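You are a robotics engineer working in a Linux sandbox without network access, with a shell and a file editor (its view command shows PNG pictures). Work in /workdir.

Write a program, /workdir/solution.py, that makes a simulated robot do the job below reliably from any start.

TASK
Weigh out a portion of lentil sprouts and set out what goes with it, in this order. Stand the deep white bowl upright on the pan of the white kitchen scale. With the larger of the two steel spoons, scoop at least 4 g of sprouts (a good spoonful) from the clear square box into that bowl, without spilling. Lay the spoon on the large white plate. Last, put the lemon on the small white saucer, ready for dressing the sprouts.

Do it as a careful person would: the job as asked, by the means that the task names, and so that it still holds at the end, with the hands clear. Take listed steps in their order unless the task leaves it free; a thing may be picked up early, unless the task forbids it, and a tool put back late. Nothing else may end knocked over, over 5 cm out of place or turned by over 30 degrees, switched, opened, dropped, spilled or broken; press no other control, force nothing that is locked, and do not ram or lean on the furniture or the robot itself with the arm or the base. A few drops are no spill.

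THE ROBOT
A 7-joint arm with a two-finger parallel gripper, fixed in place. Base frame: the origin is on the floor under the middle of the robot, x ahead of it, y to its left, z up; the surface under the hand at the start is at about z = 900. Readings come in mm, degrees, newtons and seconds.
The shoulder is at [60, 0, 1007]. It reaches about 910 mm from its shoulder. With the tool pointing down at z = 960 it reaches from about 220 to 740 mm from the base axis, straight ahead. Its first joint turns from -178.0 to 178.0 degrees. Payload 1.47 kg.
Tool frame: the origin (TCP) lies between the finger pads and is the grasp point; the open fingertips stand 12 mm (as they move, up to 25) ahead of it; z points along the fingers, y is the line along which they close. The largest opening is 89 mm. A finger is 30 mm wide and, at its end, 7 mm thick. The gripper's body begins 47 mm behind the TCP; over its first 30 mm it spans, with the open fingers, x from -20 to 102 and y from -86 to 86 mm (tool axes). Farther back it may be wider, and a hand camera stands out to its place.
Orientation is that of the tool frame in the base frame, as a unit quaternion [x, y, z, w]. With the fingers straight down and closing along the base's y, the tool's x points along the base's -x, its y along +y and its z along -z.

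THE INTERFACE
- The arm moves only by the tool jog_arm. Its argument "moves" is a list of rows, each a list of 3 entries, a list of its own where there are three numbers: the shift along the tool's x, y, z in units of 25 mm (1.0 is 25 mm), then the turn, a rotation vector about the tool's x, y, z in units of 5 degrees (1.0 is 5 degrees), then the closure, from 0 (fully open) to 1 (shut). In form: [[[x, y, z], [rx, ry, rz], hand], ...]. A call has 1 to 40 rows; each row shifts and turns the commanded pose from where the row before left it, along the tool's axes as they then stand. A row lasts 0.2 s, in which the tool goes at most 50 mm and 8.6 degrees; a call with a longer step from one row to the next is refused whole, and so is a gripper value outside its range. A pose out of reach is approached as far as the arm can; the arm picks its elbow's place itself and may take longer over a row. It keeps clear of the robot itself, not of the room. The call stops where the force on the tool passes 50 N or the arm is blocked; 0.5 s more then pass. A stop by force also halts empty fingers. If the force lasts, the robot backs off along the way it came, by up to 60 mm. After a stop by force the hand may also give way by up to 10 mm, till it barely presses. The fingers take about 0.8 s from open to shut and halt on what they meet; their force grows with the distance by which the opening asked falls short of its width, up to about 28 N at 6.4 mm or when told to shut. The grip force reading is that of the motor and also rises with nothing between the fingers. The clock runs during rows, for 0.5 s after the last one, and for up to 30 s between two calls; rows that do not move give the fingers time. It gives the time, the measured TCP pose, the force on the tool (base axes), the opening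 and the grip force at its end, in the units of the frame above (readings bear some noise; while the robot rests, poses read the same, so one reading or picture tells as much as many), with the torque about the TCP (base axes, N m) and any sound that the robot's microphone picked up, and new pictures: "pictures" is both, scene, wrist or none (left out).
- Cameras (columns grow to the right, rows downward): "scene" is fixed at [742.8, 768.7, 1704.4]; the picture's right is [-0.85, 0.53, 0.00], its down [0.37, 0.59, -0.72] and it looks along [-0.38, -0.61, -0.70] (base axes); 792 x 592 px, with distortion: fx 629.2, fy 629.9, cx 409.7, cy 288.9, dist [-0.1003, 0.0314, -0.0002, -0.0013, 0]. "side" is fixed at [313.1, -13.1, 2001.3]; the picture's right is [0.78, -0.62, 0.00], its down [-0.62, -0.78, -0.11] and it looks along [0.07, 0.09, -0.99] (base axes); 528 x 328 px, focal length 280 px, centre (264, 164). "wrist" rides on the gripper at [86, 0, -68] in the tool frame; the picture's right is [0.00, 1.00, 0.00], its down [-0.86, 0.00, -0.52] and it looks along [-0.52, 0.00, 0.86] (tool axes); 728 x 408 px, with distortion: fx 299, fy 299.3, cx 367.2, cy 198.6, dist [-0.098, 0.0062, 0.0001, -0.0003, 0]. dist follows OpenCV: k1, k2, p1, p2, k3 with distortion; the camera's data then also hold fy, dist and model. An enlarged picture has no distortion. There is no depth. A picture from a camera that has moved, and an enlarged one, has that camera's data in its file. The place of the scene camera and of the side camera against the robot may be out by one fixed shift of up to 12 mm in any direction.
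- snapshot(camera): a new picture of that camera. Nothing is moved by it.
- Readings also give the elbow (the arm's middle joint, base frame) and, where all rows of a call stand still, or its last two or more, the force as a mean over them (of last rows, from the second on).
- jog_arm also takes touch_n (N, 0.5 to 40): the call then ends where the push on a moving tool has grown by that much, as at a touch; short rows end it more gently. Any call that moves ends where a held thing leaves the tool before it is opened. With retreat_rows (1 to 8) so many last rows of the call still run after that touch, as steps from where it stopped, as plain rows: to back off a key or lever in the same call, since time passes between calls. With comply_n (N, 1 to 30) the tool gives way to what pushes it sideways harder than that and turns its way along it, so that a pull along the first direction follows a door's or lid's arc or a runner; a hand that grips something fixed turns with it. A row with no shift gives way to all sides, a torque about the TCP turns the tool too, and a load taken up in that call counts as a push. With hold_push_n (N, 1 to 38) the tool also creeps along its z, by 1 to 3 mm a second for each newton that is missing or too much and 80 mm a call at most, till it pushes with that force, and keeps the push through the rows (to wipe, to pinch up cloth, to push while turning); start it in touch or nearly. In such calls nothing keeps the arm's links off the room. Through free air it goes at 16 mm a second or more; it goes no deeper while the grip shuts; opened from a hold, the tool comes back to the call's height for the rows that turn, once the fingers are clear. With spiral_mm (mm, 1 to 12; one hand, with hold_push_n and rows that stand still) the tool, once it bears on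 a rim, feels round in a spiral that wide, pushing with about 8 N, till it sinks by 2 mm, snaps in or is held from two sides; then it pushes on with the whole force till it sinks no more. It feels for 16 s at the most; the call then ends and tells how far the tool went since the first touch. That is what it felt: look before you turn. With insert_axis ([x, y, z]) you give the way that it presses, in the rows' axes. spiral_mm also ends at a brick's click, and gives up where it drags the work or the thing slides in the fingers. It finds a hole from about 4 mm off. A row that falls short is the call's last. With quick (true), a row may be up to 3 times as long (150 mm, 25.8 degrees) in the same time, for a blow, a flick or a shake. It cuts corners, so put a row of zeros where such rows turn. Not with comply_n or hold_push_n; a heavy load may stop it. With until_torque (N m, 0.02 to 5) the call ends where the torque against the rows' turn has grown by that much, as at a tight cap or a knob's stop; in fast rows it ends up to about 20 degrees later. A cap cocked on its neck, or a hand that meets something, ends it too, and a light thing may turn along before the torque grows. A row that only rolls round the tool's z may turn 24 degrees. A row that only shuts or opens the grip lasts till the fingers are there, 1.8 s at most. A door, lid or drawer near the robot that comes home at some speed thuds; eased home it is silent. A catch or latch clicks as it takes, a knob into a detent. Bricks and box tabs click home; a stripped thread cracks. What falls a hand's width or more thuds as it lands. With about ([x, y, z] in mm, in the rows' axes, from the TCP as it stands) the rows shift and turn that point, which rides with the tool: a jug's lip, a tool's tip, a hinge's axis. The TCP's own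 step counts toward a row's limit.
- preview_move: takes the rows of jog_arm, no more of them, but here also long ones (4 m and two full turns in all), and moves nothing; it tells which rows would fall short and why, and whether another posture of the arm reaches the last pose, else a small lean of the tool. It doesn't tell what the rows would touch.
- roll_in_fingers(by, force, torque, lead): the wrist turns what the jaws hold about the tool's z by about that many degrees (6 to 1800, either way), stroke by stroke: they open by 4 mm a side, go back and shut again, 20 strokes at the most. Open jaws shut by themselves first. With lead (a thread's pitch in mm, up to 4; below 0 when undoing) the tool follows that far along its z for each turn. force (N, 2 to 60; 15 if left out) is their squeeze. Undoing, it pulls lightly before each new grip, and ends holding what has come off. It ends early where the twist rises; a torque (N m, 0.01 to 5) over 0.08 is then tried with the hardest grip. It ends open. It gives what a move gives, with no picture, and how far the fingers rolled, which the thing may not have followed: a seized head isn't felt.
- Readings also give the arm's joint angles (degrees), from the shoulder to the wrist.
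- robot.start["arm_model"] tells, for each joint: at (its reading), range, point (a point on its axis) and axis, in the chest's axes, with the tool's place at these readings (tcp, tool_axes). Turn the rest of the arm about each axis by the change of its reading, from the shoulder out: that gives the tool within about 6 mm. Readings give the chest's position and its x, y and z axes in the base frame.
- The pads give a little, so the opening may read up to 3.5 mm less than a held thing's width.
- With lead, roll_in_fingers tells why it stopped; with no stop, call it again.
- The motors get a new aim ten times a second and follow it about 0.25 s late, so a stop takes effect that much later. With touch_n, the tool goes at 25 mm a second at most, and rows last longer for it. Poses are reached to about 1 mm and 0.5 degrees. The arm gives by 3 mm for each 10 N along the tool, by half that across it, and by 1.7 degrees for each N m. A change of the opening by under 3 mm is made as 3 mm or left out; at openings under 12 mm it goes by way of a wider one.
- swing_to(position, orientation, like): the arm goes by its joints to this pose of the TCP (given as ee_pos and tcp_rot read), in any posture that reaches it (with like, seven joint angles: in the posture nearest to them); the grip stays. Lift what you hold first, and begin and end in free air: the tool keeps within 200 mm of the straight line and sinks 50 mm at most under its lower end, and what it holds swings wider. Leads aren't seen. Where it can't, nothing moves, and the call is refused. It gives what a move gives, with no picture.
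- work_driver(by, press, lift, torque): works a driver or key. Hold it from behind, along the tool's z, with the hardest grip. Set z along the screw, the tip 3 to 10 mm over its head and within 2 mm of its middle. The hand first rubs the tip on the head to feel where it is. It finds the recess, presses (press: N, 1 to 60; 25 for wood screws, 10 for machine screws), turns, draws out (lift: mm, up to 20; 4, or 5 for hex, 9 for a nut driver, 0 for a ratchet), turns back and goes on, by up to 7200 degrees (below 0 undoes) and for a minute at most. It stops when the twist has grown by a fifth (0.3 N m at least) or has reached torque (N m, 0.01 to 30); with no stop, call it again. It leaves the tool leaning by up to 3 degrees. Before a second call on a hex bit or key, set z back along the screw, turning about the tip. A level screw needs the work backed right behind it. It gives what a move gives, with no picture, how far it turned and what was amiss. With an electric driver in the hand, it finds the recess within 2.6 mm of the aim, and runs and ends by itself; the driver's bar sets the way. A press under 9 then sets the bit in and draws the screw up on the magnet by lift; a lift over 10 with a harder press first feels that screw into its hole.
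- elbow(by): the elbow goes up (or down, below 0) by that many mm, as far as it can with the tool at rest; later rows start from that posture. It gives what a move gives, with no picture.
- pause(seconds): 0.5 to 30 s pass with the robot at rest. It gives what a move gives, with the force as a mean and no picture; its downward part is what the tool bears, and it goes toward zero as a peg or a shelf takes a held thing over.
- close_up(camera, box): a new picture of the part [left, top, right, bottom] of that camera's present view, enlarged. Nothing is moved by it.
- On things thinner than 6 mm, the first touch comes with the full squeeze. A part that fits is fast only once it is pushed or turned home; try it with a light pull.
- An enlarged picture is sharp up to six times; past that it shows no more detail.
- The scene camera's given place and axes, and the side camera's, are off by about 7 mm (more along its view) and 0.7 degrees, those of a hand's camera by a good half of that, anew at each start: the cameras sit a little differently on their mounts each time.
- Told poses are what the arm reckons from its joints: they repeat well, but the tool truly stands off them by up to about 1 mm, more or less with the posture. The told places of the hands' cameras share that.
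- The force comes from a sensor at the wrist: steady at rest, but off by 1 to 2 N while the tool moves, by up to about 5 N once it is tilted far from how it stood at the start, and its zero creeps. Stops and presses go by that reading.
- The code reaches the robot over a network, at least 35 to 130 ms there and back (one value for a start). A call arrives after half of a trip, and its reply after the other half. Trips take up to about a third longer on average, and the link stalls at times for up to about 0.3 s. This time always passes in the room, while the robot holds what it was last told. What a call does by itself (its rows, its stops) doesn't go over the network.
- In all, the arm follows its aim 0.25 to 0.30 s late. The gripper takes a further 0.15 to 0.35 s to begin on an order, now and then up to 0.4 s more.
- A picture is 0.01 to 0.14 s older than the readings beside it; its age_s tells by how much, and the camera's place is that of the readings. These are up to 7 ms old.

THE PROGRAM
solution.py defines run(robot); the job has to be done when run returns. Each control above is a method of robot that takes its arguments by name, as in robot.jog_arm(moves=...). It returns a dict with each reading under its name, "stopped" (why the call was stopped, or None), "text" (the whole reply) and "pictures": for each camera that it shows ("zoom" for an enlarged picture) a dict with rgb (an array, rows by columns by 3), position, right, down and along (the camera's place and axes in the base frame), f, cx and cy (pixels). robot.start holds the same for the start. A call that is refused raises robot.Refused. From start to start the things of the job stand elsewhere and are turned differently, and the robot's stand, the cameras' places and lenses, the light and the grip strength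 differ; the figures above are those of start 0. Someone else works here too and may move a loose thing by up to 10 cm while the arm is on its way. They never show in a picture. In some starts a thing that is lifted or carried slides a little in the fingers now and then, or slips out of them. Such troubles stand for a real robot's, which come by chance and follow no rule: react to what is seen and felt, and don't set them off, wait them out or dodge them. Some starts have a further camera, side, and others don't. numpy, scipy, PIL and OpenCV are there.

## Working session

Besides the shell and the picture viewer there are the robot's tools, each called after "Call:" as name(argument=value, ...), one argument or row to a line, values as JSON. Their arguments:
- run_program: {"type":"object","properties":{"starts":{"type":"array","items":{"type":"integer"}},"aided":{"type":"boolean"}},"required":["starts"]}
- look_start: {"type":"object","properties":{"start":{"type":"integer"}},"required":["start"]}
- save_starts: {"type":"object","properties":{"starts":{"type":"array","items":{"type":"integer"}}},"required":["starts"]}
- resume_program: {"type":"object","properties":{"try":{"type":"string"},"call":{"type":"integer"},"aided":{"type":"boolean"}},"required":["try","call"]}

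Start 0 reads:
t: 0.0
ee_pos: [420.0, -255.5, 1178.3]
tcp_rot: [0.0, 1.0, 0.0, 0.0]
force: [0.0, 0.0, 0.0]
ft_torque: [0.0, 0.0, 0.0]
width: 88.7
grasp_force: 0.0
joint angles: [-43.1, -3.1, 7.4, 85.4, 0.4, 97.7, 144.4]
elbow: [90.9, -20.0, 1301.9]
chest position: [-0.1, -0.3, 1007.0]
chest axes: [[1.0, -0.0002, 0.0], [0.0002, 1.0, 0.0], [0.0, 0.0, 1.0]]
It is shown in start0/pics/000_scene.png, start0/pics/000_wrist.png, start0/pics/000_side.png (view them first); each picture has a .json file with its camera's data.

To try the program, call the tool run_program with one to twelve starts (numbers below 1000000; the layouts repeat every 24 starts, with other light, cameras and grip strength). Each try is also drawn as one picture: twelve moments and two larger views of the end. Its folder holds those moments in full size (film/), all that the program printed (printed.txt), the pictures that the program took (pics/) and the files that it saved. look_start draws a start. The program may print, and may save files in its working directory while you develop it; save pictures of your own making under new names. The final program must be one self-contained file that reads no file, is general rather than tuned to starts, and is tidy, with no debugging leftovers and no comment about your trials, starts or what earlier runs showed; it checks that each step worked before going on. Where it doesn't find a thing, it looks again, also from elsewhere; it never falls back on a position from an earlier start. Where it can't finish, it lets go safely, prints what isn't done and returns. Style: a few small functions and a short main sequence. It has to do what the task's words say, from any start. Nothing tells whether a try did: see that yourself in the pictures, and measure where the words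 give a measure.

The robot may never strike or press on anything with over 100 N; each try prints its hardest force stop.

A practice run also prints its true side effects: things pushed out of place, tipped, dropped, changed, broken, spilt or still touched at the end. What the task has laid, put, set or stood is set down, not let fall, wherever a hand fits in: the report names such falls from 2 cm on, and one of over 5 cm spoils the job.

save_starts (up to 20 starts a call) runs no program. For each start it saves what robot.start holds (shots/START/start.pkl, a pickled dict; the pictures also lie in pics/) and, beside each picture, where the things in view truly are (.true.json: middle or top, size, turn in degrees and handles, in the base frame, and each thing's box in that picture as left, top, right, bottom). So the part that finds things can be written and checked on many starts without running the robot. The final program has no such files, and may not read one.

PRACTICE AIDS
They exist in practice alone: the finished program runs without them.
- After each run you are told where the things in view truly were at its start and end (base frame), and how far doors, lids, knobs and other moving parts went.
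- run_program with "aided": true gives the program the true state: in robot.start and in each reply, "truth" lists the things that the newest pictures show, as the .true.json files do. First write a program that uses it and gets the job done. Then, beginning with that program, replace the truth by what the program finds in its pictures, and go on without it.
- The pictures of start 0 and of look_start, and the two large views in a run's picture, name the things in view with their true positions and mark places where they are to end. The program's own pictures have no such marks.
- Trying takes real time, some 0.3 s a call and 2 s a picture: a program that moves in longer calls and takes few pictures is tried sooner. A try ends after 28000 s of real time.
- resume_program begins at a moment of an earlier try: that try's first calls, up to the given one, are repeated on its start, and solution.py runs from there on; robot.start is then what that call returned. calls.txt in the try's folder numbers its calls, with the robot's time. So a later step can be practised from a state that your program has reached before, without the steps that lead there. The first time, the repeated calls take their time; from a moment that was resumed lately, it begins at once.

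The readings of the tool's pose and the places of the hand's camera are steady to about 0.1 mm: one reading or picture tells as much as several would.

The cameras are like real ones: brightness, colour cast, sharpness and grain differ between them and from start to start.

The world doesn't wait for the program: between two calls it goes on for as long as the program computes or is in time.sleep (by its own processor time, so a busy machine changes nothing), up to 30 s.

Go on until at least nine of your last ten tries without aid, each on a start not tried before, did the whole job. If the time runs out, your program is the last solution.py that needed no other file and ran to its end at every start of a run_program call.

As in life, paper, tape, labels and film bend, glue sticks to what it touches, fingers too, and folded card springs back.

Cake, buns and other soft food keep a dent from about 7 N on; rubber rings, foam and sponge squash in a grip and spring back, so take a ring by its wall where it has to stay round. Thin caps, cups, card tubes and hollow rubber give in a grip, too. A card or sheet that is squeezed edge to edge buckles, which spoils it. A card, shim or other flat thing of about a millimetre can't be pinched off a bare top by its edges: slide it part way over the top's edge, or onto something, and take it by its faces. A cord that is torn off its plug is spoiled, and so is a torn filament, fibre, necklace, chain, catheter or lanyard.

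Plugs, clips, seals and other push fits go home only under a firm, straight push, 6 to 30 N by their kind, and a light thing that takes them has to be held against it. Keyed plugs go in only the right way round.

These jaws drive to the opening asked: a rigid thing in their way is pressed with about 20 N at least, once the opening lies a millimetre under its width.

```bash
cd /workdir; ls -laR . | head -50; cat start0/pics/*.json; nproc; free -g; python3 -V; pip list 2>/dev/null
```

```text
.:
total 16
drwxr-xr-x  4 agent agent 4096 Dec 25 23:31 .
drwxr-xr-x 22 root  root  4096 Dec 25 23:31 ..
drwxr-xr-x  2 agent agent 4096 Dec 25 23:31 pics
drwxr-xr-x  3 agent agent 4096 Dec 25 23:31 start0

./pics:
total 8
drwxr-xr-x 2 agent agent 4096 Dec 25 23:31 .
drwxr-xr-x 4 agent agent 4096 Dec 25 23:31 ..

./start0:
total 12
drwxr-xr-x 3 agent agent 4096 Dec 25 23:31 .
drwxr-xr-x 4 agent agent 4096 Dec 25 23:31 ..
drwxr-xr-x 2 agent agent 4096 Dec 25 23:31 pics

./start0/pics:
total 1736
drwxr-xr-x 2 agent agent   4096 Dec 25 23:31 .
drwxr-xr-x 3 agent agent   4096 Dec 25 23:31 ..
-rw-r--r-- 1 agent agent    275 Jan  1  1970 000_scene.json
-rw-r--r-- 1 agent agent 843289 Jan  1  1970 000_scene.png
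-rw-r--r-- 1 agent agent    193 Jan  1  1970 000_side.json
-rw-r--r-- 1 agent agent 324248 Jan  1  1970 000_side.png
-rw-r--r-- 1 agent agent    274 Jan  1  1970 000_wrist.json
-rw-r--r-- 1 agent agent 583983 Jan  1  1970 000_wrist.png
{"position": [742.8, 768.7, 1704.4], "right": [-0.8487, 0.529, 0.0], "down": [0.3688, 0.5917, -0.7169], "along": [-0.3792, -0.6084, -0.6972], "f": 629.2, "cx": 409.7, "cy": 288.9, "fy": 629.9, "dist": [-0.1003, 0.0314, -0.0002, -0.0013, 0], "model": "radial", "age_s": 0.105}{"position": [313.1, -13.1, 2001.3], "right": [0.7846, -0.62, 0.0], "down": [-0.6161, -0.7797, -0.1121], "along": [0.0695, 0.088, -0.9937], "f": 280.1, "cx": 264.0, "cy": 164.0, "age_s": 0.084}{"position": [333.2, -256.0, 1246.1], "right": [0.0018, 1.0, -0.0011], "down": [0.8557, -0.0009, 0.5175], "along": [0.5175, -0.0018, -0.8557], "f": 299.0, "cx": 367.2, "cy": 198.6, "fy": 299.3, "dist": [-0.098, 0.0062, 0.0001, -0.0003, 0], "model": "radial", "age_s": 0.047}2
               total        used        free      shared  buff/cache   available
Mem:               3           0           3           0           0           3
Swap:              0           0           0
Python 3.13.15
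```

View /workdir/start0/pics/000_scene.png

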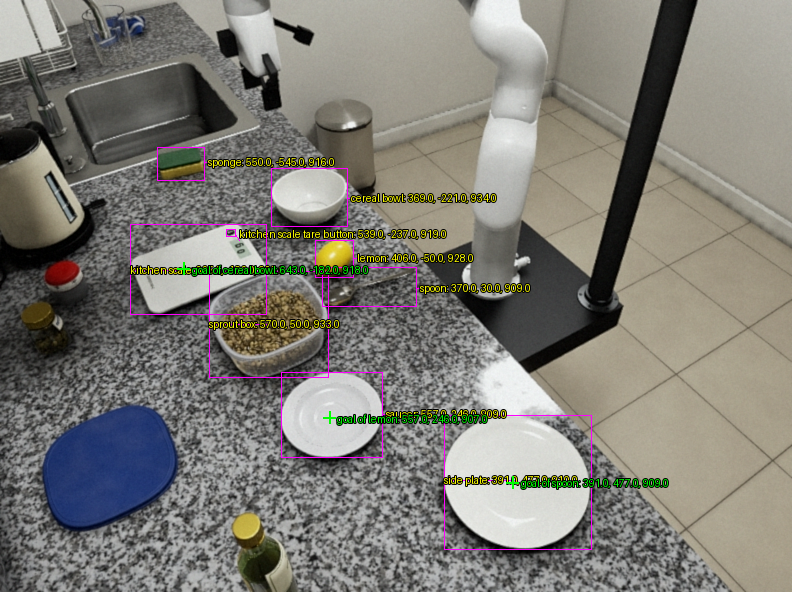

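View /workdir/start0/pics/000_wrist.png

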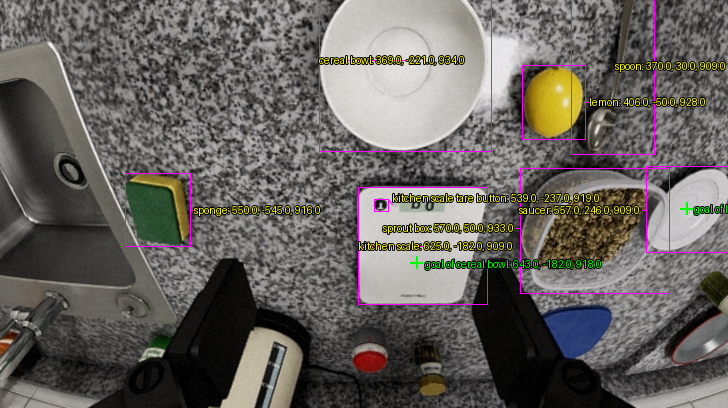

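View /workdir/start0/pics/000_side.png

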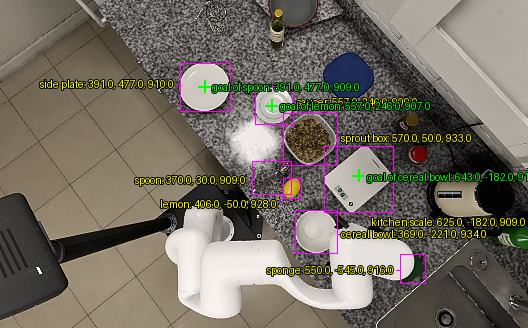

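Call:
save_starts(
  starts=[0,1,2,3,4,5,6,7,8,9,10,11,12,13,14,15,16,17,18,19],
)

```text
shots/0: start.pkl, pics/000_scene.true.json, pics/000_wrist.true.json, pics/000_side.true.json
shots/1: start.pkl, pics/000_scene.true.json, pics/000_wrist.true.json, pics/000_side.true.json
shots/2: start.pkl, pics/000_scene.true.json, pics/000_wrist.true.json, pics/000_side.true.json
shots/3: start.pkl, pics/000_scene.true.json, pics/000_wrist.true.json, pics/000_side.true.json
shots/4: start.pkl, pics/000_scene.true.json, pics/000_wrist.true.json, pics/000_side.true.json
shots/5: start.pkl, pics/000_scene.true.json, pics/000_wrist.true.json, pics/000_side.true.json
shots/6: start.pkl, pics/000_scene.true.json, pics/000_wrist.true.json, pics/000_side.true.json
shots/7: start.pkl, pics/000_scene.true.json, pics/000_wrist.true.json, pics/000_side.true.json
shots/8: start.pkl, pics/000_scene.true.json, pics/000_wrist.true.json, pics/000_side.true.json
shots/9: start.pkl, pics/000_scene.true.json, pics/000_wrist.true.json, pics/000_side.true.json
shots/10: start.pkl, pics/000_scene.true.json, pics/000_wrist.true.json, pics/000_side.true.json
shots/11: start.pkl, pics/000_scene.true.json, pics/000_wrist.true.json, pics/000_side.true.json
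shots/12: start.pkl, pics/000_scene.true.json, pics/000_wrist.true.json, pics/000_side.true.json
shots/13: start.pkl, pics/000_scene.true.json, pics/000_wrist.true.json, pics/000_side.true.json
shots/14: start.pkl, pics/000_scene.true.json, pics/000_wrist.true.json, pics/000_side.true.json
shots/15: start.pkl, pics/000_scene.true.json, pics/000_wrist.true.json, pics/000_side.true.json
shots/16: start.pkl, pics/000_scene.true.json, pics/000_wrist.true.json, pics/000_side.true.json
shots/17: start.pkl, pics/000_scene.true.json, pics/000_wrist.true.json, pics/000_side.true.json
shots/18: start.pkl, pics/000_scene.true.json, pics/000_wrist.true.json, pics/000_side.true.json
shots/19: start.pkl, pics/000_scene.true.json, pics/000_wrist.true.json, pics/000_side.true.json
```

Call:
save_starts(
  starts=[20,21,22,23,24,25,26,27,28,29,30,31,32,33,34,35,36,37,38,39],
)

```text
shots/20: start.pkl, pics/000_scene.true.json, pics/000_wrist.true.json, pics/000_side.true.json
start 21: the simulator could not run this start; take another
shots/22: start.pkl, pics/000_scene.true.json, pics/000_wrist.true.json, pics/000_side.true.json
shots/23: start.pkl, pics/000_scene.true.json, pics/000_wrist.true.json, pics/000_side.true.json
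shots/24: start.pkl, pics/000_scene.true.json, pics/000_wrist.true.json, pics/000_side.true.json
shots/25: start.pkl, pics/000_scene.true.json, pics/000_wrist.true.json, pics/000_side.true.json
shots/26: start.pkl, pics/000_scene.true.json, pics/000_wrist.true.json, pics/000_side.true.json
shots/27: start.pkl, pics/000_scene.true.json, pics/000_wrist.true.json, pics/000_side.true.json
shots/28: start.pkl, pics/000_scene.true.json, pics/000_wrist.true.json, pics/000_side.true.json
shots/29: start.pkl, pics/000_scene.true.json, pics/000_wrist.true.json, pics/000_side.true.json
shots/30: start.pkl, pics/000_scene.true.json, pics/000_wrist.true.json, pics/000_side.true.json
shots/31: start.pkl, pics/000_scene.true.json, pics/000_wrist.true.json, pics/000_side.true.json
shots/32: start.pkl, pics/000_scene.true.json, pics/000_wrist.true.json, pics/000_side.true.json
shots/33: start.pkl, pics/000_scene.true.json, pics/000_wrist.true.json, pics/000_side.true.json
shots/34: start.pkl, pics/000_scene.true.json, pics/000_wrist.true.json, pics/000_side.true.json
shots/35: start.pkl, pics/000_scene.true.json, pics/000_wrist.true.json, pics/000_side.true.json
shots/36: start.pkl, pics/000_scene.true.json, pics/000_wrist.true.json, pics/000_side.true.json
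shots/37: start.pkl, pics/000_scene.true.json, pics/000_wrist.true.json, pics/000_side.true.json
shots/38: start.pkl, pics/000_scene.true.json, pics/000_wrist.true.json, pics/000_side.true.json
shots/39: start.pkl, pics/000_scene.true.json, pics/000_wrist.true.json, pics/000_side.true.json
```

```bash
cd /workdir; ls shots/0 shots/0/pics; cat shots/0/pics/*.true.json; python3 -c "
import pickle
d=pickle.load(open('shots/0/start.pkl','rb'))
for k,v in d.items():
    if k=='pictures':
        for c,p in v.items(): print(c,{a:(b if a!='rgb' else b.shape) for a,b in p.items()})
    else: print(k,repr(v))
"; python3 -c "
import numpy,scipy,cv2,PIL;print(numpy.__version__,scipy.__version__,cv2.__version__,PIL.__version__)
import matplotlib"
```

```text
shots/0:
pics
start.pkl

shots/0/pics:
000_scene.json
000_scene.png
000_scene.true.json
000_side.json
000_side.png
000_side.true.json
000_wrist.json
000_wrist.png
000_wrist.true.json
{"time_s": 0.0, "things": [{"name": "cereal bowl", "centre": [369.0, -221.0, 934.0], "size": [150.0, 148.0, 68.0], "yaw": -104.0, "tilt": 0, "foot_top_z": [900.0, 968.0], "box": [271, 168, 347, 226]}, {"name": "kitchen scale pan", "top": [643.0, -182.0, 918.0], "size": [146.0, 140.0], "yaw": -90.0}, {"name": "spoon", "centre": [370.0, 30.0, 909.0], "size": [189.0, 39.0, 18.0], "yaw": 0.0, "tilt": 0, "foot_top_z": [900.0, 918.0], "handles": [[344.0, 30.0, 908.0]], "box": [322, 267, 416, 306]}, {"name": "sprout box", "centre": [570.0, 50.0, 933.0], "size": [176.0, 176.0, 66.0], "yaw": -90.0, "tilt": 0, "foot_top_z": [900.0, 966.0], "box": [209, 271, 328, 377]}, {"name": "side plate", "centre": [391.0, 477.0, 910.0], "size": [200.0, 197.0, 20.0], "yaw": -77.0, "tilt": 0, "foot_top_z": [900.0, 920.0], "box": [444, 415, 591, 549]}, {"name": "lemon", "centre":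 [406.0, -50.0, 928.0], "size": [84.0, 58.0, 57.0], "yaw": -163.0, "tilt": 0, "foot_top_z": [900.0, 957.0], "box": [315, 240, 353, 277]}, {"name": "saucer", "centre": [557.0, 246.0, 909.0], "size": [150.0, 150.0, 19.0], "yaw": -105.0, "tilt": 0, "foot_top_z": [900.0, 919.0], "box": [281, 372, 382, 457]}, {"name": "kitchen scale tare button", "centre": [539.0, -237.0, 919.0], "handles": [[539.0, -237.0, 921.0]], "moves": "slides", "axis": [0.0, 0.0, -1.0], "now": -0.0, "shut_open": [0.0, 2.0], "box": [226, 229, 235, 236]}, {"name": "kitchen scale", "centre": [625.0, -182.0, 909.0], "size": [170.0, 220.0, 18.0], "yaw": -90.0, "tilt": 0, "foot_top_z": [900.0, 918.0], "box": [130, 224, 266, 314]}, {"name": "sponge", "centre": [550.0, -545.0, 916.0], "corners": [[599.0, -523.0, 903.0], [511.0, -508.0, 903.0], [501.0, -567.0, 917.0], [589.0, -582.0, 929.0]], "top_z": 932.0, "box": [157, 147, 204, 180]}]}{"time_s": 0.0, "things": [{"name": "cereal bowl", "centre": [369.0, -221.0, 934.0], "size": [150.0, 148.0, 68.0], "yaw": -104.0, "tilt": 0, "foot_top_z": [900.0, 968.0], "box": [295, 210, 337, 253]}, {"name": "kitchen scale pan", "top": [643.0, -182.0, 918.0], "size": [146.0, 140.0], "yaw": -90.0}, {"name": "spoon", "centre": [370.0, 30.0, 909.0], "size": [189.0, 39.0, 18.0], "yaw": 0.0, "tilt": 0, "foot_top_z": [900.0, 918.0], "handles": [[344.0, 30.0, 908.0]], "box": [252, 161, 291, 194]}, {"name": "sprout box", "centre": [570.0, 50.0, 933.0], "size": [176.0, 176.0, 66.0], "yaw": -90.0, "tilt": 0, "foot_top_z": [900.0, 966.0], "box": [283, 113, 337, 165]}, {"name": "side plate", "centre": [391.0, 477.0, 910.0], "size": [200.0, 197.0, 20.0], "yaw": -77.0, "tilt": 0, "foot_top_z": [900.0, 920.0], "box": [180, 63, 230, 111]}, {"name": "lemon", "centre": [406.0, -50.0, 928.0], "size":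 [84.0, 58.0, 57.0], "yaw": -163.0, "tilt": 0, "foot_top_z": [900.0, 957.0], "box": [283, 178, 301, 198]}, {"name": "saucer", "centre": [557.0, 246.0, 909.0], "size": [150.0, 150.0, 19.0], "yaw": -105.0, "tilt": 0, "foot_top_z": [900.0, 919.0], "box": [255, 87, 293, 124]}, {"name": "kitchen scale tare button", "centre": [539.0, -237.0, 919.0], "handles": [[539.0, -237.0, 921.0]], "moves": "slides", "axis": [0.0, 0.0, -1.0], "now": -0.0, "shut_open": [0.0, 2.0]}, {"name": "kitchen scale", "centre": [625.0, -182.0, 909.0], "size": [170.0, 220.0, 18.0], "yaw": -90.0, "tilt": 0, "foot_top_z": [900.0, 918.0], "box": [324, 146, 393, 212]}, {"name": "sponge", "centre": [550.0, -545.0, 916.0], "corners": [[599.0, -523.0, 903.0], [511.0, -508.0, 903.0], [501.0, -567.0, 917.0], [589.0, -582.0, 929.0]], "top_z": 932.0, "box": [400, 254, 425, 283]}]}{"time_s": 0.0, "things": [{"name": "cereal bowl", "centre": [369.0, -221.0, 934.0], "size": [150.0, 148.0, 68.0], "yaw": -104.0, "tilt": 0, "foot_top_z": [900.0, 968.0], "box": [319, -27, 491, 151]}, {"name": "kitchen scale pan", "top": [643.0, -182.0, 918.0], "size": [146.0, 140.0], "yaw": -90.0}, {"name": "spoon", "centre": [370.0, 30.0, 909.0], "size": [189.0, 39.0, 18.0], "yaw": 0.0, "tilt": 0, "foot_top_z": [900.0, 918.0], "handles": [[344.0, 30.0, 908.0]], "box": [571, -25, 654, 154]}, {"name": "sprout box", "centre": [570.0, 50.0, 933.0], "size": [176.0, 176.0, 66.0], "yaw": -90.0, "tilt": 0, "foot_top_z": [900.0, 966.0], "box": [520, 168, 669, 293]}, {"name": "side plate", "centre": [391.0, 477.0, 910.0], "size": [200.0, 197.0, 20.0], "yaw": -77.0, "tilt": 0, "foot_top_z": [900.0, 920.0]}, {"name": "lemon", "centre": [406.0, -50.0, 928.0], "size": [84.0, 58.0, 57.0], "yaw": -163.0, "tilt": 0, "foot_top_z": [900.0, 957.0], "box":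 [522, 65, 585, 139]}, {"name": "saucer", "centre": [557.0, 246.0, 909.0], "size": [150.0, 150.0, 19.0], "yaw": -105.0, "tilt": 0, "foot_top_z": [900.0, 919.0], "box": [646, 166, 729, 252]}, {"name": "kitchen scale tare button", "centre": [539.0, -237.0, 919.0], "handles": [[539.0, -237.0, 921.0]], "moves": "slides", "axis": [0.0, 0.0, -1.0], "now": -0.0, "shut_open": [0.0, 2.0], "box": [374, 199, 388, 211]}, {"name": "kitchen scale", "centre": [625.0, -182.0, 909.0], "size": [170.0, 220.0, 18.0], "yaw": -90.0, "tilt": 0, "foot_top_z": [900.0, 918.0], "box": [358, 187, 487, 304]}, {"name": "sponge", "centre": [550.0, -545.0, 916.0], "corners": [[599.0, -523.0, 903.0], [511.0, -508.0, 903.0], [501.0, -567.0, 917.0], [589.0, -582.0, 929.0]], "top_z": 932.0, "box": [125, 173, 190, 246]}]}stopped None
text 't: 0.0\nee_pos: [420.0, -255.5, 1178.3]\ntcp_rot: [0.0, 1.0, 0.0, 0.0]\nforce: [0.0, 0.0, 0.0]\nft_torque: [0.0, 0.0, 0.0]\nwidth: 88.7\ngrasp_force: 0.0\njoint angles: [-43.1, -3.1, 7.4, 85.4, 0.4, 97.7, 144.4]\nelbow: [90.9, -20.0, 1301.9]\nchest position: [-0.1, -0.3, 1007.0]\nchest axes: [[1.0, -0.0002, 0.0], [0.0002, 1.0, 0.0], [0.0, 0.0, 1.0]]'
t 0.0
ee_pos [420.0, -255.5, 1178.3]
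tcp_rot [0.0, 1.0, 0.0, 0.0]
force [0.0, 0.0, 0.0]
ft_torque [0.0, 0.0, 0.0]
width 88.7
grasp_force 0.0
joint angles [-43.1, -3.1, 7.4, 85.4, 0.4, 97.7, 144.4]
elbow [90.9, -20.0, 1301.9]
chest position [-0.1, -0.3, 1007.0]
chest axes [[1.0, -0.0002, 0.0], [0.0002, 1.0, 0.0], [0.0, 0.0, 1.0]]
scene {'position': array([ 742.8,  768.7, 1704.4]), 'right': array([-0.8487,  0.529 ,  0.    ]), 'down': array([ 0.3688,  0.5917, -0.7169]), 'along': array([-0.3792, -0.6084, -0.6972]), 'f': 629.2, 'cx': 409.7, 'cy': 288.9, 'fy': 629.9, 'dist': array([-0.1003,  0.0314, -0.0002, -0.0013,  0.    ]), 'model': 'radial', 'age_s': 0.105, 'rgb': (592, 792, 3)}
wrist {'position': array([ 333.2, -256. , 1246.1]), 'right': array([ 0.0018,  1.    , -0.0011]), 'down': array([ 0.8557, -0.0009,  0.5175]), 'along': array([ 0.5175, -0.0018, -0.8557]), 'f': 299.0, 'cx': 367.2, 'cy': 198.6, 'fy': 299.3, 'dist': array([-0.098 ,  0.0062,  0.0001, -0.0003,  0.    ]), 'model': 'radial', 'age_s': 0.047, 'rgb': (408, 728, 3)}
side {'position': array([ 313.1,  -13.1, 2001.3]), 'right': array([ 0.7846, -0.62  ,  0.    ]), 'down': array([-0.6161, -0.7797, -0.1121]), 'along': array([ 0.0695,  0.088 , -0.9937]), 'f': 280.1, 'cx': 264.0, 'cy': 164.0, 'age_s': 0.084, 'rgb': (328, 528, 3)}
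arm_model {'at': [-43.12, -3.14, 7.41, 85.41, 0.41, 97.7, 144.37], 'range': [[-175.0, 175.0], [-116.0, 118.0], [-175.0, 175.0], [-3.0, 181.0], [-175.0, 175.0], [-95.0, 178.0], [-175.0, 175.0]], 'point': [[60.0, 0.0, 0.0], [60.0, 0.0, 0.0], [48.3, 11.0, 292.6], [90.9, -19.6, 295.4], [358.5, -211.0, 418.1], [358.5, -211.0, 418.1], [420.3, -255.3, 321.1]], 'axis': [[0.0, 0.0, 1.0], [0.6835, 0.7299, 0.0], [-0.04, 0.0374, 0.9985], [0.5838, 0.8119, -0.0071], [0.8051, -0.5777, 0.134], [0.583, 0.8125, 0.0001], [0.0001, 0.0, -1.0]], 'slides': [False, False, False, False, False, False, False], 'tcp': [420.3, -255.3, 171.3], 'tool_axes': [[-1.0, 0.0005, -0.0001], [0.0005, 1.0, 0.0], [0.0001, 0.0, -1.0]]}
2.3.5 1.16.1 4.12.0 12.3.0Traceback (most recent call last):
  File "<string>", line 3, in <module>
    import matplotlib
ModuleNotFoundError: No module named 'matplotlib'
```

```bash
cd /workdir; mkdir -p dev; cat > dev/tab.py <<'E'
import json,glob,pickle,os
for s in range(40):
    if not os.path.exists(f'shots/{s}'): continue
    T={}
    for f in glob.glob(f'shots/{s}/pics/*.true.json'):
        for t in json.load(open(f))['things']: T[t['name']]=t
    d=pickle.load(open(f'shots/{s}/start.pkl','rb'))
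    print(s,d['ee_pos'],d['tcp_rot'],d['chest position'],list(d['pictures']), d['pictures']['scene']['position'])
    print('    ',' | '.join(f"{n[:14]} {[int(v) for v in t.get('centre',t.get('top'))]} {[int(v) for v in t.get('size',[])]} {t.get('yaw')}" for n,t in sorted(T.items()) if 'tare' not in n))
E
python3 dev/tab.py
```

```text
0 [420.0, -255.5, 1178.3] [0.0, 1.0, 0.0, 0.0] [-0.1, -0.3, 1007.0] ['scene', 'wrist', 'side'] [ 742.8  768.7 1704.4]
     cereal bowl [369, -221, 934] [150, 148, 68] -104.0 | kitchen scale [625, -182, 909] [170, 220, 18] -90.0 | kitchen scale  [643, -182, 918] [146, 140] -90.0 | lemon [406, -50, 928] [84, 58, 57] -163.0 | saucer [557, 246, 909] [150, 150, 19] -105.0 | side plate [391, 477, 910] [200, 197, 20] -77.0 | sponge [550, -545, 916] [] None | spoon [370, 30, 909] [189, 39, 18] 0.0 | sprout box [570, 50, 933] [176, 176, 66] -90.0
1 [305.4, -295.5, 1146.9] [0.0, 1.0, 0.0, 0.0] [-0.2, 0.0, 1007.1] ['scene', 'wrist', 'side'] [ 352.8  702.3 1835.4]
     cereal bowl [370, -250, 934] [150, 148, 68] -90.0 | kitchen scale [625, -232, 909] [170, 220, 18] -90.0 | kitchen scale  [643, -232, 918] [146, 140] -90.0 | lemon [390, -120, 928] [84, 58, 57] 0.0 | saucer [667, 209, 909] [150, 150, 19] 74.0 | side plate [362, 432, 910] [200, 197, 20] -140.0 | sponge [550, -595, 916] [] None | spoon [366, 0, 909] [189, 39, 18] 139.0 | sprout box [570, 0, 933] [176, 176, 66] -90.0
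2 [314.7, 233.4, 1235.2] [0.0, 1.0, 0.0, 0.0] [0.2, -0.0, 1006.8] ['scene', 'wrist', 'side'] [-311.7  781.1 1747.1]
     cereal bowl [491, 206, 934] [150, 148, 68] 135.0 | kitchen scale  [654, 397, 918] [146, 140] -45.0 | lemon [396, 297, 928] [84, 58, 57] 45.0 | saucer [332, 727, 909] [150, 150, 19] -138.0 | side plate [25, 638, 910] [200, 197, 20] -155.0 | spoon [219, 460, 909] [189, 39, 18] -14.0 | sprout box [438, 509, 933] [176, 176, 66] -45.0
3 [447.1, -120.9, 1194.7] [-0.001, 1.0, 0.0, 0.0] [0.0, 0.1, 1006.9] ['scene', 'wrist', 'side'] [ -63.5 -501.6 1776.4]
     cereal bowl [154, -297, 934] [150, 148, 68] -47.0 | kitchen scale  [397, -513, 918] [146, 140] -135.0 | lemon [297, -255, 928] [84, 58, 57] -45.0 | saucer [776, -37, 909] [150, 150, 19] 41.0 | side plate [540, 30, 910] [200, 197, 20] -38.0 | spoon [392, -107, 909] [189, 39, 18] 170.0 | sprout box [509, -297, 933] [176, 176, 66] -135.0
4 [144.2, 440.0, 1175.6] [-0.001, 1.0, 0.0, 0.0] [-0.2, -0.1, 1007.0] ['scene', 'wrist', 'side'] [-489.6  670.8 1516.7]
     cereal bowl [419, 184, 934] [150, 148, 68] 136.0 | kitchen scale  [583, 397, 918] [146, 140] -45.0 | lemon [330, 320, 928] [84, 58, 57] -120.0 | saucer [197, 684, 909] [150, 150, 19] -149.0 | side plate [23, 537, 910] [200, 197, 20] 138.0 | spoon [194, 371, 909] [189, 39, 18] -148.0 | sprout box [368, 509, 933] [176, 176, 66] -45.0
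5 [382.3, -225.0, 1132.6] [-0.001, 1.0, 0.0, -0.001] [0.1, 0.0, 1007.0] ['scene', 'wrist', 'side'] [ 233.9  941.6 1497.3]
     cereal bowl [385, -142, 934] [150, 148, 68] 84.0 | kettle switch [748, -354, 938] [] None | kitchen scale [625, -82, 909] [170, 220, 18] -90.0 | kitchen scale  [643, -82, 918] [146, 140] -90.0 | lemon [391, 65, 928] [84, 58, 57] -33.0 | saucer [662, 397, 909] [150, 150, 19] 74.0 | side plate [367, 422, 910] [200, 197, 20] -118.0 | sponge [550, -445, 916] [] None | spoon [289, 131, 909] [189, 39, 18] -91.0 | sprout box [570, 150, 933] [176, 176, 66] -90.0
6 [346.0, 308.0, 1155.6] [0.002, 1.0, 0.0, -0.001] [-0.1, 0.0, 1007.1] ['scene', 'wrist', 'side'] [ 764.6 1112.2 1883.9]
     cereal bowl [440, -201, 934] [150, 148, 68] -149.0 | kitchen scale  [643, -32, 918] [146, 140] -90.0 | lemon [414, 59, 928] [84, 58, 57] 76.0 | saucer [579, 535, 909] [150, 150, 19] 168.0 | side plate [365, 527, 910] [200, 197, 20] -171.0 | spoon [315, 163, 909] [189, 39, 18] -98.0 | sprout box [570, 200, 933] [176, 176, 66] -90.0
7 [303.4, 349.2, 1200.7] [0.0, 1.0, 0.0, 0.0] [0.2, 0.1, 1006.8] ['scene', 'wrist', 'side'] [-154.1  865.  1630.5]
     cereal bowl [496, 156, 934] [150, 148, 68] 134.0 | kitchen scale [606, 349, 909] [170, 220, 18] -45.0 | kitchen scale  [619, 361, 918] [146, 140] -45.0 | lemon [319, 237, 928] [84, 58, 57] 108.0 | saucer [211, 669, 909] [150, 150, 19] 131.0 | side plate [135, 452, 910] [200, 197, 20] -42.0 | spoon [276, 318, 909] [189, 39, 18] 45.0 | sprout box [403, 474, 933] [176, 176, 66] -45.0
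8 [26.9, 475.2, 1156.7] [-0.001, 1.0, 0.0, 0.0] [0.0, -0.0, 1007.0] ['scene', 'wrist', 'side'] [ 843.1   11.5 1621. ]
     cereal bowl [366, 144, 934] [150, 148, 68] -141.0 | kitchen scale  [583, 397, 918] [146, 140] -45.0 | lemon [293, 279, 928] [84, 58, 57] 39.0 | saucer [137, 759, 909] [150, 150, 19] 121.0 | side plate [65, 501, 910] [200, 197, 20] 51.0 | spoon [220, 359, 909] [189, 39, 18] -160.0 | sprout box [367, 509, 933] [176, 176, 66] -45.0
9 [101.9, 355.9, 1179.5] [0.001, 1.0, 0.001, 0.0] [0.0, 0.0, 1007.0] ['scene', 'wrist', 'side'] [-539.8 1078.9 1736.6]
     cereal bowl [380, 156, 934] [150, 148, 68] 62.0 | kitchen scale  [583, 397, 918] [146, 140] -45.0 | lemon [325, 297, 928] [84, 58, 57] 45.0 | saucer [185, 693, 909] [150, 150, 19] 144.0 | side plate [85, 509, 910] [200, 197, 20] -45.0 | spoon [225, 360, 909] [189, 39, 18] -150.0 | sprout box [367, 509, 933] [176, 176, 66] -45.0
10 [459.0, 236.6, 1162.0] [-0.001, 1.0, 0.0, 0.001] [-0.0, 0.1, 1007.0] ['scene', 'wrist', 'side'] [-160.3  765.5 1814.4]
     cereal bowl [501, 104, 934] [150, 148, 68] 169.0 | kitchen scale [641, 314, 909] [170, 220, 18] -45.0 | kitchen scale  [654, 326, 918] [146, 140] -45.0 | lemon [308, 192, 928] [84, 58, 57] -57.0 | saucer [268, 656, 909] [150, 150, 19] 138.0 | side plate [-6, 570, 910] [200, 197, 20] 119.0 | spoon [261, 393, 909] [189, 39, 18] -42.0 | sprout box [438, 439, 933] [176, 176, 66] -45.0
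11 [397.9, 37.5, 1176.1] [0.001, 1.0, 0.001, 0.001] [-0.0, -0.1, 1007.0] ['scene', 'wrist', 'side'] [ 865.3  703.3 1573.7]
     cereal bowl [404, -239, 934] [150, 148, 68] -80.0 | kitchen scale [625, -182, 909] [170, 220, 18] -90.0 | kitchen scale  [643, -182, 918] [146, 140] -90.0 | lemon [405, -51, 928] [84, 58, 57] -84.0 | saucer [567, 284, 909] [150, 150, 19] -96.0 | side plate [337, 387, 910] [200, 197, 20] -13.0 | spoon [356, 83, 909] [189, 39, 18] -9.0 | sprout box [570, 50, 933] [176, 176, 66] -90.0
12 [286.2, 267.9, 1232.3] [-0.001, 1.0, 0.0, 0.0] [-0.2, 0.0, 1007.1] ['scene', 'wrist', 'side'] [-212.   972.5 1569.6]
     cereal bowl [432, 258, 934] [150, 148, 68] 66.0 | kitchen scale  [619, 432, 918] [146, 140] -45.0 | lemon [336, 359, 928] [84, 58, 57] -133.0 | saucer [274, 760, 909] [150, 150, 19] 74.0 | side plate [114, 572, 910] [200, 197, 20] 124.0 | spoon [223, 410, 909] [189, 39, 18] 68.0 | sprout box [403, 545, 933] [176, 176, 66] -45.0
13 [234.8, 301.8, 1162.7] [0.0, 1.0, 0.0, 0.0] [0.2, -0.1, 1007.0] ['scene', 'wrist', 'side'] [ 869.6 -134.  1573.2]
     cereal bowl [498, 120, 934] [150, 148, 68] 39.0 | kitchen scale  [654, 326, 918] [146, 140] -45.0 | lemon [363, 258, 928] [84, 58, 57] 89.0 | saucer [363, 653, 909] [150, 150, 19] -144.0 | side plate [123, 460, 910] [200, 197, 20] 116.0 | spoon [252, 286, 909] [189, 39, 18] -127.0 | sprout box [438, 438, 933] [176, 176, 66] -45.0
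14 [383.1, -80.3, 1232.7] [0.001, 1.0, -0.003, -0.003] [-0.1, 0.0, 1007.1] ['scene', 'wrist', 'side'] [ 588.9  643.9 1654.8]
     cereal bowl [372, -239, 934] [150, 148, 68] 59.0 | kitchen scale [625, -182, 909] [170, 220, 18] -90.0 | kitchen scale  [643, -182, 918] [146, 140] -90.0 | lemon [356, -45, 928] [84, 58, 57] 21.0 | saucer [567, 309, 909] [150, 150, 19] -99.0 | side plate [370, 250, 910] [200, 197, 20] -90.0 | spoon [370, 30, 909] [189, 39, 18] 0.0 | sprout box [570, 50, 933] [176, 176, 66] -90.0
15 [213.6, 388.8, 1163.8] [0.0, 1.0, 0.001, 0.001] [0.1, -0.1, 1007.0] ['scene', 'wrist', 'side'] [ 337.8 -659.2 2022.1]
     cereal bowl [475, -174, 934] [150, 148, 68] -172.0 | kitchen scale  [643, -32, 918] [146, 140] -90.0 | lemon [351, 113, 928] [84, 58, 57] 173.0 | saucer [620, 442, 909] [150, 150, 19] 102.0 | side plate [372, 449, 910] [200, 197, 20] -138.0 | spoon [370, 180, 909] [189, 39, 18] 0.0 | sprout box [570, 200, 933] [176, 176, 66] -90.0
16 [391.1, -22.4, 1199.8] [-0.001, 1.0, 0.001, 0.0] [-0.0, 0.2, 1007.0] ['scene', 'wrist', 'side'] [ 876.2  633.1 1825.6]
     cereal bowl [401, -80, 934] [150, 148, 68] 1.0 | kitchen scale [625, -32, 909] [170, 220, 18] -90.0 | kitchen scale  [643, -32, 918] [146, 140] -90.0 | lemon [330, 83, 928] [84, 58, 57] 154.0 | saucer [654, 402, 909] [150, 150, 19] 90.0 | side plate [359, 597, 910] [200, 197, 20] -78.0 | spoon [381, 250, 909] [189, 39, 18] -111.0 | sprout box [570, 200, 933] [176, 176, 66] -90.0
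17 [288.8, 361.4, 1150.1] [0.0, 1.0, 0.0, 0.0] [0.0, 0.0, 1007.0] ['scene', 'wrist', 'side'] [ 640.9  798.8 1676.1]
     cereal bowl [349, -187, 934] [150, 148, 68] -177.0 | kitchen scale  [643, -132, 918] [146, 140] -90.0 | lemon [433, 166, 928] [84, 58, 57] 87.0 | saucer [629, 309, 909] [150, 150, 19] 73.0 | side plate [382, 422, 910] [200, 197, 20] 19.0 | spoon [370, 80, 909] [189, 39, 18] 0.0 | sprout box [570, 100, 933] [176, 176, 66] -90.0
18 [380.6, 92.5, 1207.2] [0.0, 1.0, 0.0, 0.0] [0.0, 0.0, 1007.0] ['scene', 'wrist', 'side'] [-334.8  530.7 1762. ]
     cereal bowl [478, 141, 934] [150, 148, 68] 32.0 | kitchen scale  [619, 361, 918] [146, 140] -45.0 | lemon [381, 275, 928] [84, 58, 57] -79.0 | saucer [250, 658, 909] [150, 150, 19] -60.0 | side plate [12, 549, 910] [200, 197, 20] -165.0 | spoon [222, 260, 909] [189, 39, 18] 134.0 | sprout box [403, 474, 933] [176, 176, 66] -45.0
19 [227.4, 347.3, 1214.3] [-0.001, 1.0, 0.0, 0.0] [-0.0, -0.1, 1006.9] ['scene', 'wrist', 'side'] [-479.5  468.8 1662. ]
     cereal bowl [386, 204, 934] [150, 148, 68] 58.0 | kitchen scale  [583, 397, 918] [146, 140] -45.0 | lemon [225, 271, 928] [84, 58, 57] -137.0 | saucer [215, 686, 909] [150, 150, 19] -134.0 | side plate [10, 544, 910] [200, 197, 20] 150.0 | spoon [181, 375, 909] [189, 39, 18] 18.0 | sprout box [367, 509, 933] [176, 176, 66] -45.0
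20 [385.4, 67.5, 1144.0] [0.002, 1.0, -0.001, 0.0] [-0.1, -0.1, 1007.0] ['scene', 'wrist', 'side'] [ 586.3  955.3 1537.4]
     cereal bowl [445, -178, 934] [150, 148, 68] -89.0 | kitchen scale [675, -132, 909] [170, 220, 18] -90.0 | kitchen scale  [693, -132, 918] [146, 140] -90.0 | lemon [388, 3, 928] [84, 58, 57] 7.0 | saucer [705, 323, 909] [150, 150, 19] 157.0 | side plate [395, 458, 910] [200, 197, 20] -22.0 | spoon [382, 130, 909] [189, 39, 18] 13.0 | sprout box [620, 100, 933] [176, 176, 66] -90.0
22 [255.6, 272.3, 1234.9] [0.0, 1.0, 0.0, 0.001] [-0.0, -0.1, 1007.1] ['scene', 'wrist', 'side'] [ 951.4 1347.5 2299.9]
     cereal bowl [382, -76, 934] [150, 148, 68] -178.0 | kitchen scale  [693, -32, 918] [146, 140] -90.0 | lemon [466, 136, 928] [84, 58, 57] -75.0 | saucer [663, 465, 909] [150, 150, 19] -179.0 | side plate [432, 565, 910] [200, 197, 20] 19.0 | spoon [417, 246, 909] [189, 39, 18] -8.0 | sprout box [620, 200, 933] [176, 176, 66] -90.0
23 [368.7, -132.4, 1219.8] [0.0, 1.0, 0.0, 0.0] [0.0, -0.1, 1007.0] ['scene', 'wrist', 'side'] [ 876.5  383.7 1797.2]
     cereal bowl [359, -285, 934] [150, 148, 68] -139.0 | kitchen scale [625, -232, 909] [170, 220, 18] -90.0 | kitchen scale  [643, -232, 918] [146, 140] -90.0 | lemon [300, 56, 928] [84, 58, 57] -147.0 | saucer [639, 234, 909] [150, 150, 19] 52.0 | side plate [381, 349, 910] [200, 197, 20] 110.0 | spoon [405, 91, 909] [189, 39, 18] -79.0 | sprout box [570, 0, 933] [176, 176, 66] -90.0
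24 [384.4, -74.9, 1189.3] [0.0, 1.0, 0.0, 0.001] [-0.1, 0.1, 1006.9] ['scene', 'wrist', 'side'] [ 619.3 1154.3 1859.4]
     cereal bowl [369, -221, 934] [150, 148, 68] -104.0 | kitchen scale [625, -182, 909] [170, 220, 18] -90.0 | kitchen scale  [643, -182, 918] [146, 140] -90.0 | lemon [406, -50, 928] [84, 58, 57] -163.0 | saucer [557, 246, 909] [150, 150, 19] -105.0 | side plate [391, 477, 910] [200, 197, 20] -77.0 | spoon [370, 30, 909] [189, 39, 18] 0.0 | sprout box [570, 50, 933] [176, 176, 66] -90.0
25 [315.6, -338.1, 1195.3] [0.0, 1.0, 0.0, 0.0] [-0.1, 0.1, 1006.9] ['scene', 'wrist', 'side'] [ 148.   666.4 1800. ]
     cereal bowl [370, -250, 934] [150, 148, 68] -90.0 | kitchen scale [625, -232, 909] [170, 220, 18] -90.0 | kitchen scale  [643, -232, 918] [146, 140] -90.0 | lemon [390, -120, 928] [84, 58, 57] 0.0 | saucer [667, 209, 909] [150, 150, 19] 74.0 | side plate [362, 432, 910] [200, 197, 20] -140.0 | sponge [550, -595, 916] [] None | spoon [366, 0, 909] [189, 39, 18] 139.0 | sprout box [570, 0, 933] [176, 176, 66] -90.0
26 [185.3, 390.3, 1165.5] [-0.001, 1.0, 0.0, 0.001] [-0.0, -0.0, 1007.0] ['scene', 'wrist', 'side'] [1041.1 -247.  1822.2]
     cereal bowl [491, 206, 934] [150, 148, 68] 135.0 | kitchen scale  [654, 397, 918] [146, 140] -45.0 | lemon [396, 297, 928] [84, 58, 57] 45.0 | saucer [332, 727, 909] [150, 150, 19] -138.0 | side plate [25, 638, 910] [200, 197, 20] -155.0 | spoon [219, 460, 909] [189, 39, 18] -14.0 | sprout box [438, 509, 933] [176, 176, 66] -45.0
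27 [391.3, -17.5, 1234.6] [-0.001, 1.0, 0.0, 0.0] [0.0, 0.1, 1007.0] ['scene', 'wrist', 'side'] [-239.1 -466.6 1636.3]
     cereal bowl [154, -297, 934] [150, 148, 68] -47.0 | kitchen scale  [397, -513, 918] [146, 140] -135.0 | lemon [297, -255, 928] [84, 58, 57] -45.0 | saucer [776, -37, 909] [150, 150, 19] 41.0 | side plate [540, 30, 910] [200, 197, 20] -38.0 | spoon [392, -107, 909] [189, 39, 18] 170.0 | sprout box [509, -297, 933] [176, 176, 66] -135.0
28 [270.5, 317.1, 1213.1] [0.0, 1.0, 0.0, 0.0] [0.1, 0.1, 1007.1] ['scene', 'wrist', 'side'] [  88.2  962.8 1755.3]
     cereal bowl [419, 184, 934] [150, 148, 68] 136.0 | kitchen scale [571, 384, 909] [170, 220, 18] -45.0 | kitchen scale  [583, 397, 918] [146, 140] -45.0 | lemon [330, 320, 928] [84, 58, 57] -120.0 | saucer [197, 684, 909] [150, 150, 19] -149.0 | side plate [23, 537, 910] [200, 197, 20] 138.0 | spoon [194, 371, 909] [189, 39, 18] -148.0 | sprout box [368, 509, 933] [176, 176, 66] -45.0
29 [375.4, 236.7, 1155.7] [0.0, 1.0, 0.0, 0.0] [0.0, 0.0, 1007.1] ['scene', 'wrist', 'side'] [  62.1  843.8 1545.6]
     cereal bowl [385, -142, 934] [150, 148, 68] 84.0 | kitchen scale  [643, -82, 918] [146, 140] -90.0 | lemon [391, 65, 928] [84, 58, 57] -33.0 | saucer [662, 397, 909] [150, 150, 19] 74.0 | side plate [367, 422, 910] [200, 197, 20] -118.0 | spoon [289, 131, 909] [189, 39, 18] -91.0 | sprout box [570, 150, 933] [176, 176, 66] -90.0
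30 [200.4, 336.1, 1236.7] [0.0, 1.0, 0.0, 0.0] [0.1, -0.2, 1007.1] ['scene', 'wrist', 'side'] [ 866.5  731.5 1677.5]
     cereal bowl [440, -201, 934] [150, 148, 68] -149.0 | kitchen scale  [643, -32, 918] [146, 140] -90.0 | lemon [414, 59, 928] [84, 58, 57] 76.0 | saucer [579, 535, 909] [150, 150, 19] 168.0 | side plate [365, 527, 910] [200, 197, 20] -171.0 | spoon [315, 163, 909] [189, 39, 18] -98.0 | sprout box [570, 200, 933] [176, 176, 66] -90.0
31 [372.3, 40.1, 1221.8] [0.0, 1.0, 0.0, 0.0] [0.1, -0.0, 1007.0] ['scene', 'wrist', 'side'] [ 836.9  -37.8 1640.5]
     cereal bowl [496, 156, 934] [150, 148, 68] 134.0 | kitchen scale  [619, 362, 918] [146, 140] -45.0 | lemon [319, 237, 928] [84, 58, 57] 108.0 | saucer [210, 669, 909] [150, 150, 19] 131.0 | side plate [135, 452, 910] [200, 197, 20] -42.0 | spoon [276, 318, 909] [189, 39, 18] 45.0 | sprout box [403, 474, 933] [176, 176, 66] -45.0
32 [177.3, 349.4, 1223.7] [0.0, 1.0, 0.0, 0.0] [0.1, -0.1, 1007.1] ['scene', 'wrist', 'side'] [-909.7  503.9 1697. ]
     cereal bowl [366, 144, 934] [150, 148, 68] -141.0 | kitchen scale  [583, 397, 918] [146, 140] -45.0 | lemon [293, 279, 928] [84, 58, 57] 39.0 | saucer [137, 759, 909] [150, 150, 19] 121.0 | side plate [65, 501, 910] [200, 197, 20] 51.0 | spoon [221, 359, 909] [189, 39, 18] -160.0 | sprout box [368, 509, 933] [176, 176, 66] -45.0
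33 [13.8, 374.7, 1185.2] [-0.001, 1.0, 0.0, 0.0] [0.0, 0.0, 1007.0] ['scene', 'wrist', 'side'] [ -78.9 1014.2 1613.5]
     cereal bowl [380, 156, 934] [150, 148, 68] 62.0 | kitchen scale  [583, 397, 918] [146, 140] -45.0 | lemon [325, 297, 928] [84, 58, 57] 45.0 | saucer [185, 693, 909] [150, 150, 19] 144.0 | side plate [85, 509, 910] [200, 197, 20] -45.0 | spoon [225, 360, 909] [189, 39, 18] -150.0 | sprout box [367, 509, 933] [176, 176, 66] -45.0
34 [270.4, 375.5, 1190.2] [-0.001, 1.0, 0.0, 0.0] [-0.0, -0.1, 1007.0] ['scene', 'wrist', 'side'] [ 880.3 -538.7 1756.5]
     cereal bowl [501, 104, 934] [150, 148, 68] 169.0 | kitchen scale  [654, 326, 918] [146, 140] -45.0 | lemon [308, 192, 928] [84, 58, 57] -58.0 | saucer [269, 656, 909] [150, 150, 19] 138.0 | side plate [-6, 570, 910] [200, 197, 20] 119.0 | spoon [261, 392, 909] [189, 39, 18] -42.0 | sprout box [438, 438, 933] [176, 176, 66] -45.0
35 [402.5, -205.8, 1200.3] [0.0, 1.0, 0.0, 0.0] [-0.0, -0.0, 1007.1] ['scene', 'wrist', 'side'] [-189.5  596.9 1561.6]
     cereal bowl [404, -239, 934] [150, 148, 68] -80.0 | kitchen scale [625, -182, 909] [170, 220, 18] -90.0 | kitchen scale  [643, -182, 918] [146, 140] -90.0 | lemon [405, -51, 928] [84, 58, 57] -84.0 | saucer [567, 284, 909] [150, 150, 19] -96.0 | side plate [337, 387, 910] [200, 197, 20] -13.0 | spoon [356, 83, 909] [189, 39, 18] -9.0 | sprout box [570, 50, 933] [176, 176, 66] -90.0
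36 [389.6, 49.0, 1218.0] [0.0, 1.0, 0.0, 0.002] [-0.3, -0.0, 1007.0] ['scene', 'wrist', 'side'] [ 259.5 1160.4 1575.4]
     cereal bowl [432, 258, 934] [150, 148, 68] 66.0 | kitchen scale  [619, 432, 918] [146, 140] -45.0 | lemon [336, 359, 928] [84, 58, 57] -133.0 | saucer [274, 760, 909] [150, 150, 19] 74.0 | side plate [114, 572, 910] [200, 197, 20] 124.0 | spoon [223, 410, 909] [189, 39, 18] 68.0 | sprout box [403, 545, 933] [176, 176, 66] -45.0
37 [338.3, 316.0, 1160.4] [0.001, 1.0, 0.001, 0.001] [0.0, -0.1, 1007.2] ['scene', 'wrist', 'side'] [ 657.8 -212.5 1663.8]
     cereal bowl [498, 120, 934] [150, 148, 68] 39.0 | kitchen scale [641, 313, 909] [170, 220, 18] -45.0 | kitchen scale  [654, 326, 918] [146, 140] -45.0 | lemon [363, 258, 928] [84, 58, 57] 89.0 | saucer [363, 653, 909] [150, 150, 19] -144.0 | side plate [123, 460, 910] [200, 197, 20] 116.0 | spoon [252, 286, 909] [189, 39, 18] -127.0 | sprout box [438, 438, 933] [176, 176, 66] -45.0
38 [383.4, -84.0, 1195.2] [0.0, 1.0, 0.0, 0.001] [0.0, -0.1, 1007.0] ['scene', 'wrist', 'side'] [ 861.3  634.3 2026.7]
     cereal bowl [372, -239, 934] [150, 148, 68] 59.0 | kitchen scale [625, -182, 909] [170, 220, 18] -90.0 | kitchen scale  [643, -182, 918] [146, 140] -90.0 | lemon [356, -45, 928] [84, 58, 57] 21.0 | saucer [567, 309, 909] [150, 150, 19] -99.0 | side plate [370, 250, 910] [200, 197, 20] -90.0 | spoon [370, 30, 909] [189, 39, 18] 0.0 | sprout box [570, 50, 933] [176, 176, 66] -90.0
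39 [467.8, -208.2, 1157.6] [0.001, 1.0, 0.0, -0.001] [0.1, 0.0, 1006.9] ['scene', 'wrist', 'side'] [-166.8  690.7 1550.5]
     cereal bowl [475, -174, 934] [150, 148, 68] -172.0 | dial [850, -100, 948] [] None | kettle [843, -332, 1014] [219, 156, 196] -120.0 | kettle lid [858, -308, 1115] [] None | kettle switch [748, -304, 938] [] None | kitchen scale [625, -32, 909] [170, 220, 18] -90.0 | kitchen scale  [643, -32, 918] [146, 140] -90.0 | lemon [351, 113, 928] [84, 58, 57] 173.0 | saucer [620, 442, 909] [150, 150, 19] 102.0 | side plate [372, 449, 910] [200, 197, 20] -138.0 | sponge [550, -395, 916] [] None | spoon [370, 180, 909] [189, 39, 18] 0.0 | sprout box [570, 200, 933] [176, 176, 66] -90.0
```

```bash
cd /workdir; cat > dev/mont.py <<'E'
import sys,cv2,numpy as np,pickle
def mont(ims,cols,out,scale=1.0):
    h=max(i.shape[0] for i in ims);w=max(i.shape[1] for i in ims)
    rows=(len(ims)+cols-1)//cols
    M=np.zeros((rows*h,cols*w,3),np.uint8)
    for k,i in enumerate(ims):
        if i.ndim==2:i=np.dstack([i]*3)
        M[k//cols*h:k//cols*h+i.shape[0],k%cols*w:k%cols*w+i.shape[1]]=i
    if scale!=1: M=cv2.resize(M,None,fx=scale,fy=scale,interpolation=cv2.INTER_AREA)
    cv2.imwrite(out,M)
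if __name__=='__main__':
    cam=sys.argv[1];ims=[]
    for s in sys.argv[4:]:
        im=pickle.load(open(f'shots/{s}/start.pkl','rb'))['pictures'][cam]['rgb'][:,:,::-1].copy()
        cv2.putText(im,s,(5,25),0,0.9,(0,0,255),2);ims.append(im)
    mont(ims,int(sys.argv[2]),'dev/m.png',float(sys.argv[3]))
E
python3 dev/mont.py scene 3 0.8 1 2 3 4 5 6 7 8 9
```

```text
(no output)
```

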